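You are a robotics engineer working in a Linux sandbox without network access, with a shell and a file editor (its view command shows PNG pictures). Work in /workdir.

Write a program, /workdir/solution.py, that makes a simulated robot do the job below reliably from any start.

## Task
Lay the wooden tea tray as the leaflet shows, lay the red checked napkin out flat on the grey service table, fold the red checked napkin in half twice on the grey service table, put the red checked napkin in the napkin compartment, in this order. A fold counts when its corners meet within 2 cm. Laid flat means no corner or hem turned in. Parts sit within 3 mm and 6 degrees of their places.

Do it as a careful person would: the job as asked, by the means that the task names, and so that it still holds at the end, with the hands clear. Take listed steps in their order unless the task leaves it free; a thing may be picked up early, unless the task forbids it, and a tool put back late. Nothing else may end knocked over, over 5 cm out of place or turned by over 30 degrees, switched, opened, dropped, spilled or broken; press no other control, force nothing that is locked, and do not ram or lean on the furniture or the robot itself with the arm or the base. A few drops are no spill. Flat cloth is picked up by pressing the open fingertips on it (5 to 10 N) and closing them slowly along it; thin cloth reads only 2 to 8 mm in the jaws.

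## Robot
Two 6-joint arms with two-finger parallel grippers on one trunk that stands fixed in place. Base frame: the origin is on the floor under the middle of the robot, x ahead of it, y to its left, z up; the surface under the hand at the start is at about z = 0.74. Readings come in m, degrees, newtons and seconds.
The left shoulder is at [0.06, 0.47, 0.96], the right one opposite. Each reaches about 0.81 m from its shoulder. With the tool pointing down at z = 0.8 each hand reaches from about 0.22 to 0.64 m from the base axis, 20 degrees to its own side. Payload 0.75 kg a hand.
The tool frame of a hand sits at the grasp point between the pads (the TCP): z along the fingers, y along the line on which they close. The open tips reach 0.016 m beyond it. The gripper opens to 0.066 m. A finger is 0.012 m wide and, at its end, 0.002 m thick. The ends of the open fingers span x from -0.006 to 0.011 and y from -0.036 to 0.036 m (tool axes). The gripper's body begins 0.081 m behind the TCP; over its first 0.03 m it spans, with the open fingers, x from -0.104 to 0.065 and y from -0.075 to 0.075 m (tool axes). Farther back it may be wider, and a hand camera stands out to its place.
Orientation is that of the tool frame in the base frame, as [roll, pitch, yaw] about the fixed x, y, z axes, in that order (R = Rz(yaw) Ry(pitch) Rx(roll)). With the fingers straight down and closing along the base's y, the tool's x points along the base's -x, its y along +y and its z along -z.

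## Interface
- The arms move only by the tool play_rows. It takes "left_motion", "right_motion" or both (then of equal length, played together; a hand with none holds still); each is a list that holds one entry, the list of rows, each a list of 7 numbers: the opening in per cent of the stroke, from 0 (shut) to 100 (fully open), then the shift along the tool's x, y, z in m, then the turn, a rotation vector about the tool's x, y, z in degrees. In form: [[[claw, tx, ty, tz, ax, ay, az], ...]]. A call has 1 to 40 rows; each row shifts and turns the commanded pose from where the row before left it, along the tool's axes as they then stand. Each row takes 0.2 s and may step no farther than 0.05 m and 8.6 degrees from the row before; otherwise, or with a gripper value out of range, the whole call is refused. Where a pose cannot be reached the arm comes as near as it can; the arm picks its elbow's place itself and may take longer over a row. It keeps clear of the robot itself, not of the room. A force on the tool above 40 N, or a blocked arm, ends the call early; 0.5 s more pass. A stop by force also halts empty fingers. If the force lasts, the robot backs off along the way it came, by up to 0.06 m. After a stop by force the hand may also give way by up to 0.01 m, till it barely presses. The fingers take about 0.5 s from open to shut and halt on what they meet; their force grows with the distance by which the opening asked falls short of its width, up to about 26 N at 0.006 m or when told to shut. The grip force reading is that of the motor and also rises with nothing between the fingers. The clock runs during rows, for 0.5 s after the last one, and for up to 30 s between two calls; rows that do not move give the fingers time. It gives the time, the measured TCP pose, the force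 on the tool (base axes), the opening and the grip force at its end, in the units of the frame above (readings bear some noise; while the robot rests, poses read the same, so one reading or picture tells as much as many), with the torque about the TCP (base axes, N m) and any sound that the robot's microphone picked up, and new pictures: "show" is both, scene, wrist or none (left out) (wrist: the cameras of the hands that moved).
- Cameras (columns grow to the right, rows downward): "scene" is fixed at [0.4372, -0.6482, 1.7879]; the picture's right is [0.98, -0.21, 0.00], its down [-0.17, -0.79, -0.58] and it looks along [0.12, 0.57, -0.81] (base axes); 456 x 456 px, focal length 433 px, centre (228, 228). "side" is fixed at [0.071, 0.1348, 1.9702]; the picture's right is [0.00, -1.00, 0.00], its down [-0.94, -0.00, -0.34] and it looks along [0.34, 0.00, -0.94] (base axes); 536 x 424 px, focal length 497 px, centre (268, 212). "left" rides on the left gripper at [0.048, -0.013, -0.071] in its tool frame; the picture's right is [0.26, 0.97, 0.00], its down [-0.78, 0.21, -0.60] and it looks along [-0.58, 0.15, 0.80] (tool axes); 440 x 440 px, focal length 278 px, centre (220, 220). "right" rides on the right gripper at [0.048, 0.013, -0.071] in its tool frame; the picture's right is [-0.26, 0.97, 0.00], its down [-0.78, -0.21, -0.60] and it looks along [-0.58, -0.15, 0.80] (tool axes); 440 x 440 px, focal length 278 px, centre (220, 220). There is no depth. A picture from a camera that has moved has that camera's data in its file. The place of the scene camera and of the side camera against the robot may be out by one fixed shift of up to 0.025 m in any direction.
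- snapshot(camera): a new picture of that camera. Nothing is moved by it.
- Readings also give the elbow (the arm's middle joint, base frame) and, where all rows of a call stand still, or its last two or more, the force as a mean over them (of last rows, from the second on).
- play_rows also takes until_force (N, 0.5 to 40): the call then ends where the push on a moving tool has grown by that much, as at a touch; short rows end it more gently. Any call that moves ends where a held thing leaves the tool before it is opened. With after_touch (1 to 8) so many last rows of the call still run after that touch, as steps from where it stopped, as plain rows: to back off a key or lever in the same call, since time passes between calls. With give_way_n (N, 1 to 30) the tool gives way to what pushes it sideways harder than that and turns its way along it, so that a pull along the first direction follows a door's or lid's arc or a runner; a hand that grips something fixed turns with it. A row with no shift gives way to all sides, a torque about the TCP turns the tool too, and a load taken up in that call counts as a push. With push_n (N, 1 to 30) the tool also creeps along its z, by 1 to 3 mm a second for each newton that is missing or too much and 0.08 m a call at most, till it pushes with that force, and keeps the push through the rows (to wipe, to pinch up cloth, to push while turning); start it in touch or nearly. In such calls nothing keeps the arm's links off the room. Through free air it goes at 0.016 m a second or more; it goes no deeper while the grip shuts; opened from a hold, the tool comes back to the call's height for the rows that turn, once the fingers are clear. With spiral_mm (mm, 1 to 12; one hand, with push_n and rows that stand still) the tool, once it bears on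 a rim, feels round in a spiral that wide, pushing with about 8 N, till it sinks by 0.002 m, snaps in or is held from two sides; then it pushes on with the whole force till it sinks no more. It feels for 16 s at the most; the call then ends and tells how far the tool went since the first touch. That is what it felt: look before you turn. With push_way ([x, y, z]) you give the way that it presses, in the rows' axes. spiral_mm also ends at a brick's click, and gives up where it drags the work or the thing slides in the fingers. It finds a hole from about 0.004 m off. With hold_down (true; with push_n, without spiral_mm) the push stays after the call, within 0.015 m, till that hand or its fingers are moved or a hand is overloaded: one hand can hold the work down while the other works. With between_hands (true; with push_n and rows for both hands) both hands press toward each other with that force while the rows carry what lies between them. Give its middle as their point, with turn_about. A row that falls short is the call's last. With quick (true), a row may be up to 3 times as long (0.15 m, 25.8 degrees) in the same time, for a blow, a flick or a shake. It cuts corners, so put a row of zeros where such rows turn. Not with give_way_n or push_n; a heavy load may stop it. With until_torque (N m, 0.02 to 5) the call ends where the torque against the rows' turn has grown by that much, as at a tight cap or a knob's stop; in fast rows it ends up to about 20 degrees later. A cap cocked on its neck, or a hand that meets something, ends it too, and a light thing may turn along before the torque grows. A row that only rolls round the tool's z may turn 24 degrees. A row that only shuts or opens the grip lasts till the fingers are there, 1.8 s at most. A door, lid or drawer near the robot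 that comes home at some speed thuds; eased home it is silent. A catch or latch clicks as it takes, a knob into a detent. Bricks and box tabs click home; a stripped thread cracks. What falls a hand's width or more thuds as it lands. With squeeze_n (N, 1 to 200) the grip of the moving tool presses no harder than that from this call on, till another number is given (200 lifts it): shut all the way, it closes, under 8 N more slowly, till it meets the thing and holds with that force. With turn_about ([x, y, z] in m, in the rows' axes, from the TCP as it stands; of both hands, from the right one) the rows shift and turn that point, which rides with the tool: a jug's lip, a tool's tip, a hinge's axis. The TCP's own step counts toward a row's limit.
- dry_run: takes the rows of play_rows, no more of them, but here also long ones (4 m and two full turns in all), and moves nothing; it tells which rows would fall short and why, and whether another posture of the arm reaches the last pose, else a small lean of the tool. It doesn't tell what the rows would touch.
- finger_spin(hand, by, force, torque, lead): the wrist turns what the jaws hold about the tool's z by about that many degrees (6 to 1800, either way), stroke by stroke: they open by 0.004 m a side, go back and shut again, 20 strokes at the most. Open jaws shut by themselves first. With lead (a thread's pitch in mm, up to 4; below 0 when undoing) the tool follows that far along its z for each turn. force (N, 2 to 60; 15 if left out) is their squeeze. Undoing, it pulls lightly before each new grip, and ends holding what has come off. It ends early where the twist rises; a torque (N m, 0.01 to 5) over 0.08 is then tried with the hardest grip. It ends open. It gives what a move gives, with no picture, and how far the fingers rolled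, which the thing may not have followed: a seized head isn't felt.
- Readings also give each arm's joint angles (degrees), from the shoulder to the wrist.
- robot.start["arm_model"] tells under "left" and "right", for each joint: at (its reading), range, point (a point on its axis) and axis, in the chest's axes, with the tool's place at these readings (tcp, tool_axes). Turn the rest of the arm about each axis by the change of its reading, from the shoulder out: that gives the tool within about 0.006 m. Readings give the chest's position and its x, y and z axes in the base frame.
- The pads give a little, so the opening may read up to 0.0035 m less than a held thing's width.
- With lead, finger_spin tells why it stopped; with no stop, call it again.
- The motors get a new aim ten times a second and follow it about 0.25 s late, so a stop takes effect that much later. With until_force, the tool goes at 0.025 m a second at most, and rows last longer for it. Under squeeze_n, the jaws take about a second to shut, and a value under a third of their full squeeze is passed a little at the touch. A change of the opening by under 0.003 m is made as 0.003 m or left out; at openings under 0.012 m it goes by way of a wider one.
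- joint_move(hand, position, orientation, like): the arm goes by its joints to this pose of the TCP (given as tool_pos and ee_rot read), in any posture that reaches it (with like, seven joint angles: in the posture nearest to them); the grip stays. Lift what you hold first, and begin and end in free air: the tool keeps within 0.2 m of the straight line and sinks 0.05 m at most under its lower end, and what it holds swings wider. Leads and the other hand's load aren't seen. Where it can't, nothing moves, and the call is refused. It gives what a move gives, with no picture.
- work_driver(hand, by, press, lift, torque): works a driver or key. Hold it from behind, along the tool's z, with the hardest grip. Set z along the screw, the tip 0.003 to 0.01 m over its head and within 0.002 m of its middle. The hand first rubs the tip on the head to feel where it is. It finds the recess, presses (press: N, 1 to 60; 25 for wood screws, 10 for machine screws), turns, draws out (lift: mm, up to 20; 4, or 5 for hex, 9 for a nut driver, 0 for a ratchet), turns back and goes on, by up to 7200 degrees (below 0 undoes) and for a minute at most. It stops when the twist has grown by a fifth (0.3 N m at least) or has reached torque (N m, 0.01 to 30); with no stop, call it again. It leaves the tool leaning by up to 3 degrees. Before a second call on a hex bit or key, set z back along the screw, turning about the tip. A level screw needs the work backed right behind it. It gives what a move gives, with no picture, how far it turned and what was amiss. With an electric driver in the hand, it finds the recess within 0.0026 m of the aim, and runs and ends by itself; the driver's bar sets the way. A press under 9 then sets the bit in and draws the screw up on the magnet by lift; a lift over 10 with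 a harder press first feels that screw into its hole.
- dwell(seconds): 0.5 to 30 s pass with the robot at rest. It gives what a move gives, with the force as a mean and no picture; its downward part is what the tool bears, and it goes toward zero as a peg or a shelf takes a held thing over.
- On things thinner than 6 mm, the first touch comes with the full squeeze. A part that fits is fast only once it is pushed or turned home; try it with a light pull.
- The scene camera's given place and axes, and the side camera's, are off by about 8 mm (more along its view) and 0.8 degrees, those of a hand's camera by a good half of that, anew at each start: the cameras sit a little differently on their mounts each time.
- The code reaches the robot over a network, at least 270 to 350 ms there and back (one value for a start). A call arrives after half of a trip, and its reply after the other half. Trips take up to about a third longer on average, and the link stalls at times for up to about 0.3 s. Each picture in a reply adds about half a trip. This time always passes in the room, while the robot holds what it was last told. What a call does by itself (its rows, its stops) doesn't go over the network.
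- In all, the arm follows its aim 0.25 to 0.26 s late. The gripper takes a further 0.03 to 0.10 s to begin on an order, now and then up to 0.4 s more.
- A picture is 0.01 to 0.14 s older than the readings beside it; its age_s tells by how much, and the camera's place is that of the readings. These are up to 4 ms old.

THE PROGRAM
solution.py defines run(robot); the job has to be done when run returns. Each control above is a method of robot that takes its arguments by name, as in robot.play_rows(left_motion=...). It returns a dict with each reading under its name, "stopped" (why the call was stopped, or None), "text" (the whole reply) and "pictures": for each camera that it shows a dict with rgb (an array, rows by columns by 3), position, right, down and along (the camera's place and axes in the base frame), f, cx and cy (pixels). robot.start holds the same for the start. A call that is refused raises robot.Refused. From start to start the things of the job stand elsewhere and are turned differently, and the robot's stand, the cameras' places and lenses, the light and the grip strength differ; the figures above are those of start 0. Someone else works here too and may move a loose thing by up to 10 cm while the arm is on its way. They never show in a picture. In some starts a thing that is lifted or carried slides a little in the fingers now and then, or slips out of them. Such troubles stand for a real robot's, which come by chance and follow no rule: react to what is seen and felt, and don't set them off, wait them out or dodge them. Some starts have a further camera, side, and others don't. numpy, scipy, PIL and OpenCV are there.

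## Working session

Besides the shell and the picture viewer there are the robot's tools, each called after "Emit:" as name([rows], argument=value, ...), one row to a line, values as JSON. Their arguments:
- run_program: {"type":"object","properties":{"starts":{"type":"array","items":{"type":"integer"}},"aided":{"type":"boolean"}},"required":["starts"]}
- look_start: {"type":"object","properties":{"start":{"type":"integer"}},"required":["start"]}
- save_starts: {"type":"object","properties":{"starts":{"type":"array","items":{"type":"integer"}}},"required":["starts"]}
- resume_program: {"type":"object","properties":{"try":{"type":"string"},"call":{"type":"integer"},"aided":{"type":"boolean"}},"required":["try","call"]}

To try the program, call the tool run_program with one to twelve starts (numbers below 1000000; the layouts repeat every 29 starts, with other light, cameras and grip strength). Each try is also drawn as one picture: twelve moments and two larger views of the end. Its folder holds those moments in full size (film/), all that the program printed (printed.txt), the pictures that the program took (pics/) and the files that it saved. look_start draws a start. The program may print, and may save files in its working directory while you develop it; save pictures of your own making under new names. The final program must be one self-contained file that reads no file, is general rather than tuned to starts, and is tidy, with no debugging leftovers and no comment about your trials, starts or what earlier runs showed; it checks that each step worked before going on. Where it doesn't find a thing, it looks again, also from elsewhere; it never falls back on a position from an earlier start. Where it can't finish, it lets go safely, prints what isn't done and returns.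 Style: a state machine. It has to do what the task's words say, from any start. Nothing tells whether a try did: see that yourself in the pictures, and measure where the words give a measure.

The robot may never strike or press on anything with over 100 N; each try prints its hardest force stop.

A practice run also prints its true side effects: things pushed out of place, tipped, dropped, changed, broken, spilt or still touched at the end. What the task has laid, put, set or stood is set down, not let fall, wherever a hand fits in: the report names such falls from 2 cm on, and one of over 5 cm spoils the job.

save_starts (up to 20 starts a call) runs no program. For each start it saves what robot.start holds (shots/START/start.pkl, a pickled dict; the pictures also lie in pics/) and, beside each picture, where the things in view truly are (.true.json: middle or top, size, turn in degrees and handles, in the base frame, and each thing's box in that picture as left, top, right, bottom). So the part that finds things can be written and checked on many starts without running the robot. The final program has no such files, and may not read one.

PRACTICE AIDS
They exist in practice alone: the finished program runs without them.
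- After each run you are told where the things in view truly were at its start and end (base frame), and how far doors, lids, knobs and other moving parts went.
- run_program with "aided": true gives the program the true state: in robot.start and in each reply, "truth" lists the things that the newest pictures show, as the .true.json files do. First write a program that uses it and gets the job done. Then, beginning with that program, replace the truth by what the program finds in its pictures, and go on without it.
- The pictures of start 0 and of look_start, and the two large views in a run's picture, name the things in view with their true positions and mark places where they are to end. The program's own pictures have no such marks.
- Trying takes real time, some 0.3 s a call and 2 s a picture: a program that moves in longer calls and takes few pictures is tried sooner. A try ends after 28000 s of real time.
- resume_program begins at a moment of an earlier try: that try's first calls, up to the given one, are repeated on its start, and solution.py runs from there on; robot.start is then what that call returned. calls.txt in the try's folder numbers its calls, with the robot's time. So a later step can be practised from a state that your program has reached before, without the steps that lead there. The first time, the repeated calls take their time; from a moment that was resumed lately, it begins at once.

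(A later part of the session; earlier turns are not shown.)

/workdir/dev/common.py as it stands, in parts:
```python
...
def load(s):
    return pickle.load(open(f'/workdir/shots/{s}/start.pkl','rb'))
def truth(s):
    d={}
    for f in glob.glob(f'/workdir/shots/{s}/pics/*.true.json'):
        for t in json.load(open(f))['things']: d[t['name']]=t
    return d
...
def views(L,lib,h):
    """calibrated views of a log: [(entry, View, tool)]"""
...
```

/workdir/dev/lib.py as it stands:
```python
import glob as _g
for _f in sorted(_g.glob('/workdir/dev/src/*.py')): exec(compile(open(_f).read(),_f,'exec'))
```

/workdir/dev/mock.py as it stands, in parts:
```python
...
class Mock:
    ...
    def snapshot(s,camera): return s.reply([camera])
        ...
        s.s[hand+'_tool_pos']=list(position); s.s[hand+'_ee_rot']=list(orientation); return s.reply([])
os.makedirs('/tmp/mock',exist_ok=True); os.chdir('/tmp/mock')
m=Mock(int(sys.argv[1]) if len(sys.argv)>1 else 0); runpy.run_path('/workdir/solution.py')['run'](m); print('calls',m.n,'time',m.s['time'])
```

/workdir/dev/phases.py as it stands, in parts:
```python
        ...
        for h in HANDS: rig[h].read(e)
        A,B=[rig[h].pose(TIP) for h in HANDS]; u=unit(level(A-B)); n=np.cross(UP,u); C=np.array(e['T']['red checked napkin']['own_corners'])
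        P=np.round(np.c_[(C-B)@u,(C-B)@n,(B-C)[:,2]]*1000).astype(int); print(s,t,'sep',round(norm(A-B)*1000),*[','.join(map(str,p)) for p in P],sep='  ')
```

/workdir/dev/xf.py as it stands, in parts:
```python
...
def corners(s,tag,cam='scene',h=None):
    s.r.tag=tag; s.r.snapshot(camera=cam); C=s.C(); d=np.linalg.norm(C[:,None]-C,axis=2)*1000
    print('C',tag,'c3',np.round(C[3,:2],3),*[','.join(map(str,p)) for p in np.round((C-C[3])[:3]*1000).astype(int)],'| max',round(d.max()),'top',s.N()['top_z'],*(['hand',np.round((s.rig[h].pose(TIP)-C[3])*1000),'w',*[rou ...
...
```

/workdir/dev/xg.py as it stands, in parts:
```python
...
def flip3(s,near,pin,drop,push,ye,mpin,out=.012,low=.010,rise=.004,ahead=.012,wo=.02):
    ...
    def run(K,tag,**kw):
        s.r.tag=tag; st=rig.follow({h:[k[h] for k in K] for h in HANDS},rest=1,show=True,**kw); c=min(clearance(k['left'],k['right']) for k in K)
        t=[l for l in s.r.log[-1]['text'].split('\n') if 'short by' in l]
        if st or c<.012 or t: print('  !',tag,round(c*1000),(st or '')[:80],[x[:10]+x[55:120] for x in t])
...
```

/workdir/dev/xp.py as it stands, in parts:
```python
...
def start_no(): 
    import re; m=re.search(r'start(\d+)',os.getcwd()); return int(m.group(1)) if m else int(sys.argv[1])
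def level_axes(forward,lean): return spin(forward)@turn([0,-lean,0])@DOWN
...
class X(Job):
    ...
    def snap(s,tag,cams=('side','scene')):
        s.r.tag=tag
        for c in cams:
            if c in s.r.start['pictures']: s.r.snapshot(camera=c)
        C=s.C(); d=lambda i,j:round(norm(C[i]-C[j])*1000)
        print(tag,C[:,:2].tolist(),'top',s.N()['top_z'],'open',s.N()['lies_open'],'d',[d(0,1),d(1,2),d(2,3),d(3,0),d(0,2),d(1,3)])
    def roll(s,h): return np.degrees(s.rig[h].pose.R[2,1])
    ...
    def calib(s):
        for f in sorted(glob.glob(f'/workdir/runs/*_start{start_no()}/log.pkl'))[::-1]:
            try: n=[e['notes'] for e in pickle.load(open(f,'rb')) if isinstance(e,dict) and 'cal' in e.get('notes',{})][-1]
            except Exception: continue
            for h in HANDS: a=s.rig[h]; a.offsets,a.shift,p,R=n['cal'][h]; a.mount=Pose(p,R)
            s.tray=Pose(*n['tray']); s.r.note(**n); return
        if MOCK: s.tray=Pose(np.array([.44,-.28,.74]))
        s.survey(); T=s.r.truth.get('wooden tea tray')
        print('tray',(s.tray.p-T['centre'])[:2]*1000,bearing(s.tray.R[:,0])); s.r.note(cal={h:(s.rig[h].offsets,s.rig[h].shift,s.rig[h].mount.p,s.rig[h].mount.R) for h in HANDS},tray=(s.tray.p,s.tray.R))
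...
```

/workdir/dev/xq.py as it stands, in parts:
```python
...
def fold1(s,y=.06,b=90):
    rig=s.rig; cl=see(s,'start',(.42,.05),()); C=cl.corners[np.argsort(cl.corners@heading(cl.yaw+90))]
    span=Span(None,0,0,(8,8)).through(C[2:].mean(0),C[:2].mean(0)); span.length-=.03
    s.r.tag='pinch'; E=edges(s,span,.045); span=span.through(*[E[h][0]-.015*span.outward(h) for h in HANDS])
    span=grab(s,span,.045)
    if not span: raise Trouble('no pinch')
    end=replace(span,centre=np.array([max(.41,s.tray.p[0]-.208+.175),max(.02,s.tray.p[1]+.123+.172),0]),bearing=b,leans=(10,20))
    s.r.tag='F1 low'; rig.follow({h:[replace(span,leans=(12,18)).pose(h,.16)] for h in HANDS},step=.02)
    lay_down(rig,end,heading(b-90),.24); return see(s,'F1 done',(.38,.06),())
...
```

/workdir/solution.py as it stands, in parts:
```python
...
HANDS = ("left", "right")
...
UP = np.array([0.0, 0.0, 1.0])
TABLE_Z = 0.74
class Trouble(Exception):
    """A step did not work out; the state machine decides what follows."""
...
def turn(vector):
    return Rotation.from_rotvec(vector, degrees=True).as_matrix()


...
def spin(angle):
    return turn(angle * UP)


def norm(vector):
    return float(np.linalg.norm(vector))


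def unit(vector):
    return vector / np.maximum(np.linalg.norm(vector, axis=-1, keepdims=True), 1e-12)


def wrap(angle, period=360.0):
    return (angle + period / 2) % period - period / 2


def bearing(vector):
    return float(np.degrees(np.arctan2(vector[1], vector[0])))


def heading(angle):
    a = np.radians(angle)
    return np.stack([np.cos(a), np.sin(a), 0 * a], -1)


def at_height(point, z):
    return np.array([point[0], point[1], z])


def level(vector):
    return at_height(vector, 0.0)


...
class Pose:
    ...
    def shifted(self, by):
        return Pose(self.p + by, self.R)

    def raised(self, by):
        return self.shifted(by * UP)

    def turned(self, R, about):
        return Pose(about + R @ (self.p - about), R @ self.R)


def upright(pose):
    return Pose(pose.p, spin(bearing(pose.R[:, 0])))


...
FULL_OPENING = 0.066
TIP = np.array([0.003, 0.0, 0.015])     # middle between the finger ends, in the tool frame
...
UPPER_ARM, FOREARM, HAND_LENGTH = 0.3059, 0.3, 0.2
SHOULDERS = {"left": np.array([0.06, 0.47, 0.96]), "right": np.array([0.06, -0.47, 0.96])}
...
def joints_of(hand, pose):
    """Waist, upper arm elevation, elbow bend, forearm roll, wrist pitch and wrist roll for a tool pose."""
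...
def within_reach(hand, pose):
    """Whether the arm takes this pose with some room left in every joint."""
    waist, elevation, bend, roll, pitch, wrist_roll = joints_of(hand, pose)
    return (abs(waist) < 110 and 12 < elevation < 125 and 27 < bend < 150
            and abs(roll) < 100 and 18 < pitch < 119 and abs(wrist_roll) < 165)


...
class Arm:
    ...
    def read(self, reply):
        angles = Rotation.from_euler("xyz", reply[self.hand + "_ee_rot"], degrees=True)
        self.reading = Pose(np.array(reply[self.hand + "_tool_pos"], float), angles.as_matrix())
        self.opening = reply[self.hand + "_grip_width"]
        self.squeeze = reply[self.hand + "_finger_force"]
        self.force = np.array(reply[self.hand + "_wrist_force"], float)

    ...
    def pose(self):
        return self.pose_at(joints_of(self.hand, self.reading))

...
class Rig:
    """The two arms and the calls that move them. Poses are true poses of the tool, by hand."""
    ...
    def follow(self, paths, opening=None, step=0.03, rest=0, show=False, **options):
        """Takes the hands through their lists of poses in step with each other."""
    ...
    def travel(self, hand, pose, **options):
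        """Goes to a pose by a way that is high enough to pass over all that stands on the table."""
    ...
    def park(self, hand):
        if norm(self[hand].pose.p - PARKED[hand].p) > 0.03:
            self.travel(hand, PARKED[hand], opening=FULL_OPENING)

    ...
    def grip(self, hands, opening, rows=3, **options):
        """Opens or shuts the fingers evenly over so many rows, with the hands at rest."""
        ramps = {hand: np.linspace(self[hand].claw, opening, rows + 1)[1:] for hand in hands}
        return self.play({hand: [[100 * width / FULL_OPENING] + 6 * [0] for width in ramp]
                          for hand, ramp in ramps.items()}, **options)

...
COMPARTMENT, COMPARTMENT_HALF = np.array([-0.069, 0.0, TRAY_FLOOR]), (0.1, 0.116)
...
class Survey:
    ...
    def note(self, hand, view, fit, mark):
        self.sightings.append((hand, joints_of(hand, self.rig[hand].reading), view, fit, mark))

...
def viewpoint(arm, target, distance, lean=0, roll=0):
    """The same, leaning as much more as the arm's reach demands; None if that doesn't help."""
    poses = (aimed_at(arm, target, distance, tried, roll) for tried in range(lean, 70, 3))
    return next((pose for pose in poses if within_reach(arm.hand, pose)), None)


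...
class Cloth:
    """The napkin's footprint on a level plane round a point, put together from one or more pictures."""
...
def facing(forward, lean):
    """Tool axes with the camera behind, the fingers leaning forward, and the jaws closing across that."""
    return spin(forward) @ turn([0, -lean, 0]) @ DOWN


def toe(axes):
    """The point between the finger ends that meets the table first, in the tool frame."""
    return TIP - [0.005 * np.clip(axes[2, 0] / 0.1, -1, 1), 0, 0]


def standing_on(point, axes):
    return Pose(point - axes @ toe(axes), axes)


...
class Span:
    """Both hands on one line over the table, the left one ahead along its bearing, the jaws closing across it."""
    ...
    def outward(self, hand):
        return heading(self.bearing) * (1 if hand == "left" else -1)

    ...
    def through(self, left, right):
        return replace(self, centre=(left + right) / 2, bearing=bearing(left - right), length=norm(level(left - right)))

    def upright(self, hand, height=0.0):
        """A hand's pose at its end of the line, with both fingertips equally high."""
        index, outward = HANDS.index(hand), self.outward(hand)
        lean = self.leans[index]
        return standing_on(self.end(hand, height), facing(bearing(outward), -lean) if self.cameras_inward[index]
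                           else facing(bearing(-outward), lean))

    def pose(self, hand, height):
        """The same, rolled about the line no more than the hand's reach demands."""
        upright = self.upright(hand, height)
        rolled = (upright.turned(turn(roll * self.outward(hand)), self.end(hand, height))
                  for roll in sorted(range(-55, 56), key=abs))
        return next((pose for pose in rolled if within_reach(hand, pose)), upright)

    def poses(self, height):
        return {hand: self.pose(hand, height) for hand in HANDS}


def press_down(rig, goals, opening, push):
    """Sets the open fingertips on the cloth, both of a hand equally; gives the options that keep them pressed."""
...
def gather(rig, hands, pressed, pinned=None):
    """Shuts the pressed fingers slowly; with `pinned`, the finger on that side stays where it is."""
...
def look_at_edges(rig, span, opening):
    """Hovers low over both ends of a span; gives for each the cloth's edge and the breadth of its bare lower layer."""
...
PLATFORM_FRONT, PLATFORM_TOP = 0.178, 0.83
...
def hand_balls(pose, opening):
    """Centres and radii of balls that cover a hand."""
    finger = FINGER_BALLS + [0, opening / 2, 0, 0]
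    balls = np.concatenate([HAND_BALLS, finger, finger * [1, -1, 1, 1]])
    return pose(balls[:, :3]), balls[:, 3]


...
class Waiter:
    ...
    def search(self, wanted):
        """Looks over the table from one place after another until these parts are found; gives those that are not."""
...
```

```bash
cd /workdir/dev; cat > xn.py <<'E'
"""napkin experiments: lift and lay twice, then hang from the middle"""
from lib import *
import os,sys,glob,pickle,re
np.set_printoptions(precision=3,suppress=True,linewidth=200)
MOCK=os.getcwd()=='/tmp/mock'
def start_no():
    m=re.search(r'start(\d+)',os.getcwd()); return int(m.group(1)) if m else int(sys.argv[1])
SPH=np.array([[0,y,-.095,.024] for y in(-.052,-.026,0,.026,.052)]+[[-.045,0,-.105,.025],[-.078,0,-.1,.03],[.048,0,-.078,.022],[0,0,-.135,.035],[0,0,-.17,.03],[0,0,-.2,.035],[0,.025,-.055,.022],[0,-.025,-.055,.022],[0,0,-.02,.02]])
def balls(h,P):
    j=joints_of(h,P); el=SHOULDERS[h]+UPPER_ARM*(spin(j[0])@turn([0,-j[1],0]))[:,0]; w=P([0,0,-.2])
    return np.r_[P(SPH[:,:3]),w+np.linspace(.15,1,7)[:,None]*(el-w)],np.r_[SPH[:,3],[.035]*7]
def clearance(K):
    (a,ra),(b,rb)=balls('left',K['left']),balls('right',K['right']); return (np.linalg.norm(a[:,None]-b,axis=2)-ra[:,None]-rb).min()
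def plat(P):
    c,r=hand_balls(P,0.0); d=np.hypot(np.maximum(c[:,0]-PLATFORM_FRONT,0),np.maximum(c[:,2]-PLATFORM_TOP,0)); return (d-r).min()
def fine(h,P): return within_reach(h,P) and joints_of(h,P)[2]>33 and joints_of(h,P)[4]>22 and plat(P)>.010
def tilted(h,point,R):
    ax=np.cross(unit(level(point-SHOULDERS[h])),UP)
    for t in sorted(range(-60,61),key=abs):
        Q=turn(ax*t)@R; P=Pose(point-Q@TIP,Q)
        if within_reach(h,P): return P
    print('  NO TILT',h,point); return Pose(point-R@TIP,R)
def mm(v): return ','.join(str(int(round(x*1000))) for x in v)
class X:
    def __init__(s,robot): s.r=robot; s.rig=Rig(robot)
    def calib(s):
        for f in sorted(glob.glob(f'/workdir/runs/*_start{start_no()}/log.pkl'))[::-1]:
            try: n=[e['notes'] for e in pickle.load(open(f,'rb')) if isinstance(e,dict) and 'cal' in e.get('notes',{})][-1]
            except Exception: continue
            for h in HANDS: a=s.rig[h]; a.offsets,a.shift,p,R=n['cal'][h]; a.mount=Pose(p,R)
            s.tray=Pose(*n['tray']); s.r.note(cal=n['cal'],tray=n['tray']); break
        else: raise Trouble('no calibration')
        s.edge=s.tray.p[0]-.208
    def N(s): return s.r.truth['red checked napkin']
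    def C(s): return np.array(s.N()['own_corners'])
    def say(s,tag,u=None,cam='scene'):
        s.r.tag=tag
        if cam: s.r.snapshot(camera=cam)
        C=s.C(); d=np.linalg.norm(C[:,None]-C,axis=2); R=spin(90-u if u is not None else 0); P=C@R.T
        print('%-9s 0-3 %-7s 1-2 %-7s'%(tag,mm((P[0]-P[3])[:2]),mm((P[1]-P[2])[:2])),*(['2-3 %-7s max %d'%(mm((P[2]-P[3])[:2]),round(d.max()*1000))] if d[0,1]<.2 else []),'z',mm(C[:,2]-.74),'top',round(s.N()['top_z']*1000-740),'open',s.N()['lies_open'],'w',*[round(s.rig[h].opening*1e4) for h in HANDS],'t%.0f'%s.r.last['time'])
    def run(s,K,tag,**kw):
        s.r.tag=tag; st=s.rig.follow({h:[k[h] for k in K] for h in K[0]},**kw); c=min(map(clearance,K)) if len(K[0])>1 else 1
        t=[l for l in s.r.log[-1]['text'].split('\n') if 'short by' in l]
        if st or c<.011 or t: print('  !',tag,round(c*1000),(st or '')[:80],[x[:10]+x[55:120] for x in t])
    def see(s,tag,c,sep=.36,z=.25):
        s.run([Span(np.array([*c,0]),90,sep,(0,0)).poses(z)],tag,opening=FULL_OPENING,rest=1,show=True,step=.04); V=list(s.rig.views.values())
        return None if MOCK else Cloth(V,np.array([*c,0]))
    def edges(s,span,w):
        if MOCK: return {h:(span.end(h)+.01*span.outward(h),.016) for h in HANDS}
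        return look_at_edges(s.rig,span,w)
    def grab(s,span,w,push=6):
        rig=s.rig; G={h:span.upright(h) for h in HANDS}
        pressed=press_down(rig,G,w,push); land={h:rig[h].pose(toe(G[h].R))-span.end(h) for h in HANDS}; gather(rig,HANDS,pressed); R=spin(90-span.bearing)
        new=span.through(*[rig[h].pose(toe(G[h].R)) for h in HANDS])
        s.run([new.poses(.03)],s.r.tag,opening=0,step=.008,rest=1)
        print('  grab land',*[mm(R@land[h]) for h in HANDS],'shut',*[mm((R@(new.end(h)-span.end(h)))[:2]) for h in HANDS],'w',*[round(rig[h].opening*1e4) for h in HANDS],'len',round(new.length*1000))
        if min(rig[h].opening for h in HANDS)<.0007: raise Trouble('no pinch')
        return new
    def rolled(s,span,h,z,want):
        P=span.upright(h,z); ax=heading(span.bearing)
        for r in sorted(range(-60,61),key=lambda r:abs(r-want)):
            Q=P.turned(turn(r*ax),span.end(h,z))
            if within_reach(h,Q): return Q
        print('  NOREACH',h,span.centre,z); return P
    def lay(s,end,way,prof,roll=0,tag='lay'):
        sg=np.sign(np.cross(heading(end.bearing),-UP)@-way)
        K=[{h:s.rolled(replace(end,centre=end.centre-d*way),h,z,sg*roll*min(1,i)) for h in HANDS} for i,(d,z) in enumerate(prof)]
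        s.run([{h:K[0][h].raised(.012) for h in HANDS},K[0]],tag,step=.025,rest=1)
        if tag.endswith('!'): s.say('hang',end.bearing)
        s.run(K[1:],tag,step=.02,rest=1); return K[-1]
    def relift(s,end,way,back=.10):
        s.run([replace(end,centre=end.centre-f*back*way).poses(z) for f,z in((.3,.08),(1,.175))],'relift',step=.03)
    def release(s,P,way):
        s.rig.grip(P,.022,1); s.run([{h:P[h].shifted(a*way+u*UP) for h in P} for a,u in((.012,.006),(.03,.025),(.02,.13))],s.r.tag,step=.015)
    def fold1(s,shift,prof,x=.455,y=.06):
        s.see('start',(.42,.05)); C=s.C()[[1,2,0,3]]
        span=Span(None,0,0,(8,8)).through(C[2:].mean(0),C[:2].mean(0)); span.length-=.03; span.centre=span.centre-shift*heading(span.bearing-90)
        s.r.tag='pinch'; E=s.edges(span,.045); span=s.grab(span.through(*[E[h][0]-.012*span.outward(h) for h in HANDS]),.045)
        end=replace(span,centre=np.array([x,y,0]),bearing=90,leans=(10,20)); way=heading(0)
        s.run([replace(span,leans=(12,18)).poses(.17)],'F1 up',step=.025)
        s.release(s.lay(end,way,prof,tag='F1'),way); cl=s.see('F1 done',(x-.06,y)); s.say('F1 done'); return cl
    def leaning(s,span):
        for a,b in sorted(product(range(-20,21,2),range(8,45,2)),key=lambda l:(l[0]-4)**2+l[1]**2):
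            t=replace(span,leans=(a,b)); K=[{h:t.upright(h,z) for h in HANDS} for z in(0,.055)]
            if all(fine(h,k[h]) for k in K for h in HANDS) and clearance(K[0])>.014: return t
        print('  NOLEANS'); return replace(span,leans=(-9,32))
    def fold2(s,w,far,lays,push=6,heel=.5):
        C=s.C() if not MOCK else np.array([[.295,.22,.74],[.295,-.10,.74],[.295,-.10,.74],[.295,.22,.74]])
        A,B=C[[0,3]].mean(0) if norm(C[0]-C[3])<.014 else C[0]-[0,.002,0],C[[1,2]].mean(0); e=unit(np.cross(level(A-B),UP)); mid=(A+B)/2
        span=s.leaning(Span(None,0,0,(0,20),(True,False)).through(mid+.15*e,mid+.0*e))
        s.run([{'left':span.pose('left',.16).shifted(np.array([.02,.08,0])),'right':span.pose('right',.16).shifted(np.array([0,-.06,0]))}],'pinch2',opening=w,step=.04)
        E=s.edges(span,w); strip=E['right'][1]
        span=s.leaning(span.through(E['left'][0]-far*e,E['right'][0]+np.clip(heel*strip,.005,.009)*e))
        print('  F2 near',mm([(E['right'][0]-mid)@e]),'strip',mm([strip]),'far',mm([(E['left'][0]-mid)@e]),'leans',span.leans,'b %.1f'%span.bearing)
        span=s.grab(span,w,push); way=heading(180); end=replace(span,centre=np.array([max(.28,s.edge+.025),-.012,0]),bearing=90)
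        top=end.centre-.24*way
        s.run([span.poses(.18)]+[replace(span,centre=span.centre+f*(level(top-span.centre)),bearing=span.bearing+f*(90-span.bearing)).poses(.18) for f in(.25,.5,.75)],'F2 up',step=.025)
        for k,(prof,roll,tension) in enumerate(lays):
            if k: s.relift(end,way)
            P=s.lay(replace(end,length=end.length+tension),way,prof,roll,'F2'+'!'*(k==0)); s.say('F2 lay%d'%k)
        s.release(P,way); s.run([{'left':P['left'].shifted(np.array([0,.12,.2])),'right':P['right'].shifted(np.array([0,-.05,.2]))}],'F2 off',step=.04)
        cl=s.see('F2 done',(end.centre[0]+.1,0),.32,.2); s.say('F2 done'); return cl
    def middle(s,cl):
        if MOCK: return np.array([.28,.065,.74]),heading(-45)
        c=cl.corners[np.argmax((cl.corners-s.C().mean(0))@unit(level(cl.centre-s.C().mean(0))))]; return c,unit(level(s.C().mean(0)-c))
    def take(s,cl,mode):
        rig=s.rig; h='right'; tip,n=s.middle(cl); s.r.tag='take'
        if mode=='scoop':
            pin,w,drop=.035,.049,.003; inner=at_height(tip+pin*n,TABLE_Z+.002); f=min((bearing(n)+90,bearing(n)-90),key=lambda a:abs(wrap(a-60)))
            make=lambda l:standing_on(inner-w/2*n,facing(f,l)).turned(turn(-np.degrees(drop/w)*np.cross(UP,n)),inner)
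        else:
            pin,w=.022,.044; f=min((bearing(n),bearing(n)+180),key=lambda a:abs(wrap(a-70))); make=lambda l:standing_on(at_height(tip+pin*n,TABLE_Z+.002),facing(f,l))
        l=next((l for l in range(6,45) if all(fine(h,P) for P in(make(l),make(l).raised(.04),make(l).shifted(.03*n)))),30); G=make(l)
        rig.travel(h,G.raised(.04),opening=w,rest=1,show=True); pressed=press_down(rig,{h:G},w,7); gather(rig,[h],pressed,n if mode=='scoop' else None); w0=rig[h].opening
        p=at_height(rig[h].pose(TIP),TABLE_Z); R=facing(f,l); reach=norm(level(s.C().mean(0)-p)) if not MOCK else .2
        s.run([{h:tilted(h,p+.03*UP,R)}],'take',opening=0,step=.01,rest=1,show=True); print('  take',mode,'lean',l,'w',round(w0*1e4),round(rig[h].opening*1e4),'reach',round(reach*1000))
        if rig[h].opening<.0007: raise Trouble('no hold')
        s.run([{h:tilted(h,p+d*n+z*UP,R)} for d,z in((.03,.11),(.09,.18),(.15,.225))],'hoist',step=.03,rest=1); return n,R,pin
    def hang_lay(s,held,middle,b,travel,tag):
        n,R,pin=held; h='right'; way=heading(b); R=spin(wrap(b-bearing(n),180))@R; E=at_height(middle-pin*way,TABLE_Z); L=.228-pin; up=middle[2]-TABLE_Z
        K=[{h:tilted(h,E-d*way+(z+up)*UP,R)} for d,z in((travel,L+.035),(travel,L+.008),(travel-.04,L-.008),(.65*L,.75*L),(.38*L,.51*L),(.15*L,.24*L),(0,.016))]
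        s.run(K[:1],tag,step=.03,rest=2); s.say('hang',b+90); s.run(K[1:],tag,step=.02,rest=1); s.say(tag+' low',b+90)
        s.rig.grip([h],.022,2); s.run([{h:K[-1][h].shifted(pin*a*way+z*UP)} for a,z in((.7,.022),(.7,.12))],tag,step=.012)
E
cat > e1.py <<'E'
import sys; sys.path.insert(0,'/workdir/dev')
from xn import X,start_no,MOCK,Cloth
STARTS=[8,9,15,17,21,25,37,38,44,46,50,54]
def run(robot):
    s=X(robot); s.calib(); k=STARTS.index(start_no())
    shift=(.003,.005)[k%2]; w=(.045,.056)[k//2%2]; far=(.006,.010,.014)[k%3]; mode=('scoop','across')[k//6]
    print('shift',shift,'w',w,'far',far,mode,'tray',s.tray.p)
    s.fold1(shift,((.26,.165),(.21,.145),(.16,.128),(.10,.09),(.04,.037),(0,.012)))
    A=((.24,.158),(.18,.138),(.135,.118),(.085,.08),(.035,.035),(0,.012))
    cl=s.fold2(w,far,[(A,0,0),(A,15,.004)])
    s.rig.park('left'); held=s.take(cl,mode)
    s.hang_lay(held,np.array([max(.25,s.edge+.02),.07,.74]),160,.23,'U'); c=np.array([max(.25,s.edge+.02)+.1,.03,.74])
    s.rig.travel('right',viewpoint(s.rig['right'],c,.28,0,0),opening=FULL_OPENING,rest=1,show=True); cl=None if MOCK else Cloth([s.rig.views['right']],c); s.say('U done',250)
    held=s.take(cl,mode); box=s.tray(COMPARTMENT); s.hang_lay(held,box+.117*heading(-45),-45,.22,'C')
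    s.rig.travel('right',viewpoint(s.rig['right'],box,.28,0,0),opening=FULL_OPENING,rest=1,show=True); s.rig.park('right'); s.say('C done',45)
E
cat > mk.py <<'E'
"""mk.py exp.py : solution.py = a dev stub that runs an experiment file"""
import sys
open('/workdir/solution.py','w').write("import sys; sys.path.insert(0,'/workdir/dev')\nfrom lib import *\n"+open(sys.argv[1]).read()+"\nfrom harness import wrap as hwrap\nrun=hwrap(run)\n")
E
python3 mk.py e1.py; for k in 8 15 44; do python3 mock.py $k; cat /tmp/mock/out.txt; done
```

```text
C done    0-3 -215,-240 1-2 -215,-240 z 1,1,4,1 top 5 open 1.0 w 660 660 t148 | real 1
calls 69 time 147.8
shift 0.003 w 0.045 far 0.006 scoop tray [ 0.387 -0.305  0.74 ]
  grab land -2,3,-6 -1,0,-5 shut -2,3 -1,0 w 20 20 len 292
F1 done   0-3 -322,-18 1-2 -322,-18 z 1,1,4,1 top 5 open 1.0 w 660 660 t33
  F2 near -10 strip 16 far 160 leans (4, 14) b 0.0
  grab land -1,-2,-8 2,-2,-9 shut -1,-2 2,-2 w 20 20 len 155
hang      0-3 -322,-18 1-2 -322,-18 z 1,1,4,1 top 5 open 1.0 w 20 20 t55
F2 lay0   0-3 -322,-18 1-2 -322,-18 z 1,1,4,1 top 5 open 1.0 w 20 20 t59
F2 lay1   0-3 -322,-18 1-2 -322,-18 z 1,1,4,1 top 5 open 1.0 w 20 20 t69
F2 done   0-3 -322,-18 1-2 -322,-18 z 1,1,4,1 top 5 open 1.0 w 660 660 t81
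  take scoop lean 6 w 20 20 reach 200
hang      0-3 296,127 1-2 296,127 z 1,1,4,1 top 5 open 1.0 w 660 20 t104
U low     0-3 296,127 1-2 296,127 z 1,1,4,1 top 5 open 1.0 w 660 20 t109
U done    0-3 296,127 1-2 296,127 z 1,1,4,1 top 5 open 1.0 w 660 660 t115
  take scoop lean 6 w 20 20 reach 200
hang      0-3 -215,-240 1-2 -215,-240 z 1,1,4,1 top 5 open 1.0 w 660 20 t134
C low     0-3 -215,-240 1-2 -215,-240 z 1,1,4,1 top 5 open 1.0 w 660 20 t139
C done    0-3 -215,-240 1-2 -215,-240 z 1,1,4,1 top 5 open 1.0 w 660 660 t148
C done    0-3 -177,-270 1-2 -177,-270 z 1,1,6,1 top 6 open 1.0 w 660 660 t149 | real 1
calls 70 time 149.4
shift 0.003 w 0.056 far 0.014 scoop tray [ 0.437 -0.256  0.74 ]
  grab land -2,3,-6 -2,-2,-10 shut -2,3 -2,-2 w 20 20 len 295
F1 done   0-3 -316,-66 1-2 -316,-66 z 1,1,6,1 top 6 open 1.0 w 660 660 t33
  F2 near -10 strip 16 far 160 leans (4, 16) b 0.0
  grab land -3,-4,-11 2,-2,-9 shut -3,-4 2,-2 w 20 20 len 146
hang      0-3 -316,-66 1-2 -316,-66 z 1,1,6,1 top 6 open 1.0 w 20 20 t57
F2 lay0   0-3 -316,-66 1-2 -316,-66 z 1,1,6,1 top 6 open 1.0 w 20 20 t61
F2 lay1   0-3 -316,-66 1-2 -316,-66 z 1,1,6,1 top 6 open 1.0 w 20 20 t71
F2 done   0-3 -316,-66 1-2 -316,-66 z 1,1,6,1 top 6 open 1.0 w 660 660 t83
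  take scoop lean 6 w 20 20 reach 200
hang      0-3 274,170 1-2 274,170 z 1,1,6,1 top 6 open 1.0 w 660 20 t106
U low     0-3 274,170 1-2 274,170 z 1,1,6,1 top 6 open 1.0 w 660 20 t111
U done    0-3 274,170 1-2 274,170 z 1,1,6,1 top 6 open 1.0 w 660 660 t117
  take scoop lean 6 w 20 20 reach 200
hang      0-3 -177,-270 1-2 -177,-270 z 1,1,6,1 top 6 open 1.0 w 660 20 t136
C low     0-3 -177,-270 1-2 -177,-270 z 1,1,6,1 top 6 open 1.0 w 660 20 t141
C done    0-3 -177,-270 1-2 -177,-270 z 1,1,6,1 top 6 open 1.0 w 660 660 t149
C done    0-3 -177,-270 1-2 -177,-270 z 1,1,6,1 top 6 open 1.0 w 660 660 t158 | real 1
calls 71 time 158.2
shift 0.003 w 0.045 far 0.014 across tray [ 0.438 -0.257  0.74 ]
  grab land -1,2,-5 -2,-2,-10 shut -1,2 -2,-2 w 20 20 len 294
F1 done   0-3 -316,-66 1-2 -316,-66 z 1,1,6,1 top 6 open 1.0 w 660 660 t33
  F2 near -10 strip 16 far 160 leans (4, 16) b 0.0
  grab land 0,-2,-6 2,-2,-8 shut 0,-2 2,-2 w 20 20 len 148
hang      0-3 -316,-66 1-2 -316,-66 z 1,1,6,1 top 6 open 1.0 w 20 20 t55
F2 lay0   0-3 -316,-66 1-2 -316,-66 z 1,1,6,1 top 6 open 1.0 w 20 20 t60
F2 lay1   0-3 -316,-66 1-2 -316,-66 z 1,1,6,1 top 6 open 1.0 w 20 20 t69
F2 done   0-3 -316,-66 1-2 -316,-66 z 1,1,6,1 top 6 open 1.0 w 660 660 t82
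  take across lean 6 w 20 20 reach 200
hang      0-3 274,170 1-2 274,170 z 1,1,6,1 top 6 open 1.0 w 660 20 t106
U low     0-3 274,170 1-2 274,170 z 1,1,6,1 top 6 open 1.0 w 660 20 t111
U done    0-3 274,170 1-2 274,170 z 1,1,6,1 top 6 open 1.0 w 660 660 t120
  take across lean 6 w 20 20 reach 200
hang      0-3 -177,-270 1-2 -177,-270 z 1,1,6,1 top 6 open 1.0 w 660 20 t142
C low     0-3 -177,-270 1-2 -177,-270 z 1,1,6,1 top 6 open 1.0 w 660 20 t147
C done    0-3 -177,-270 1-2 -177,-270 z 1,1,6,1 top 6 open 1.0 w 660 660 t158
```

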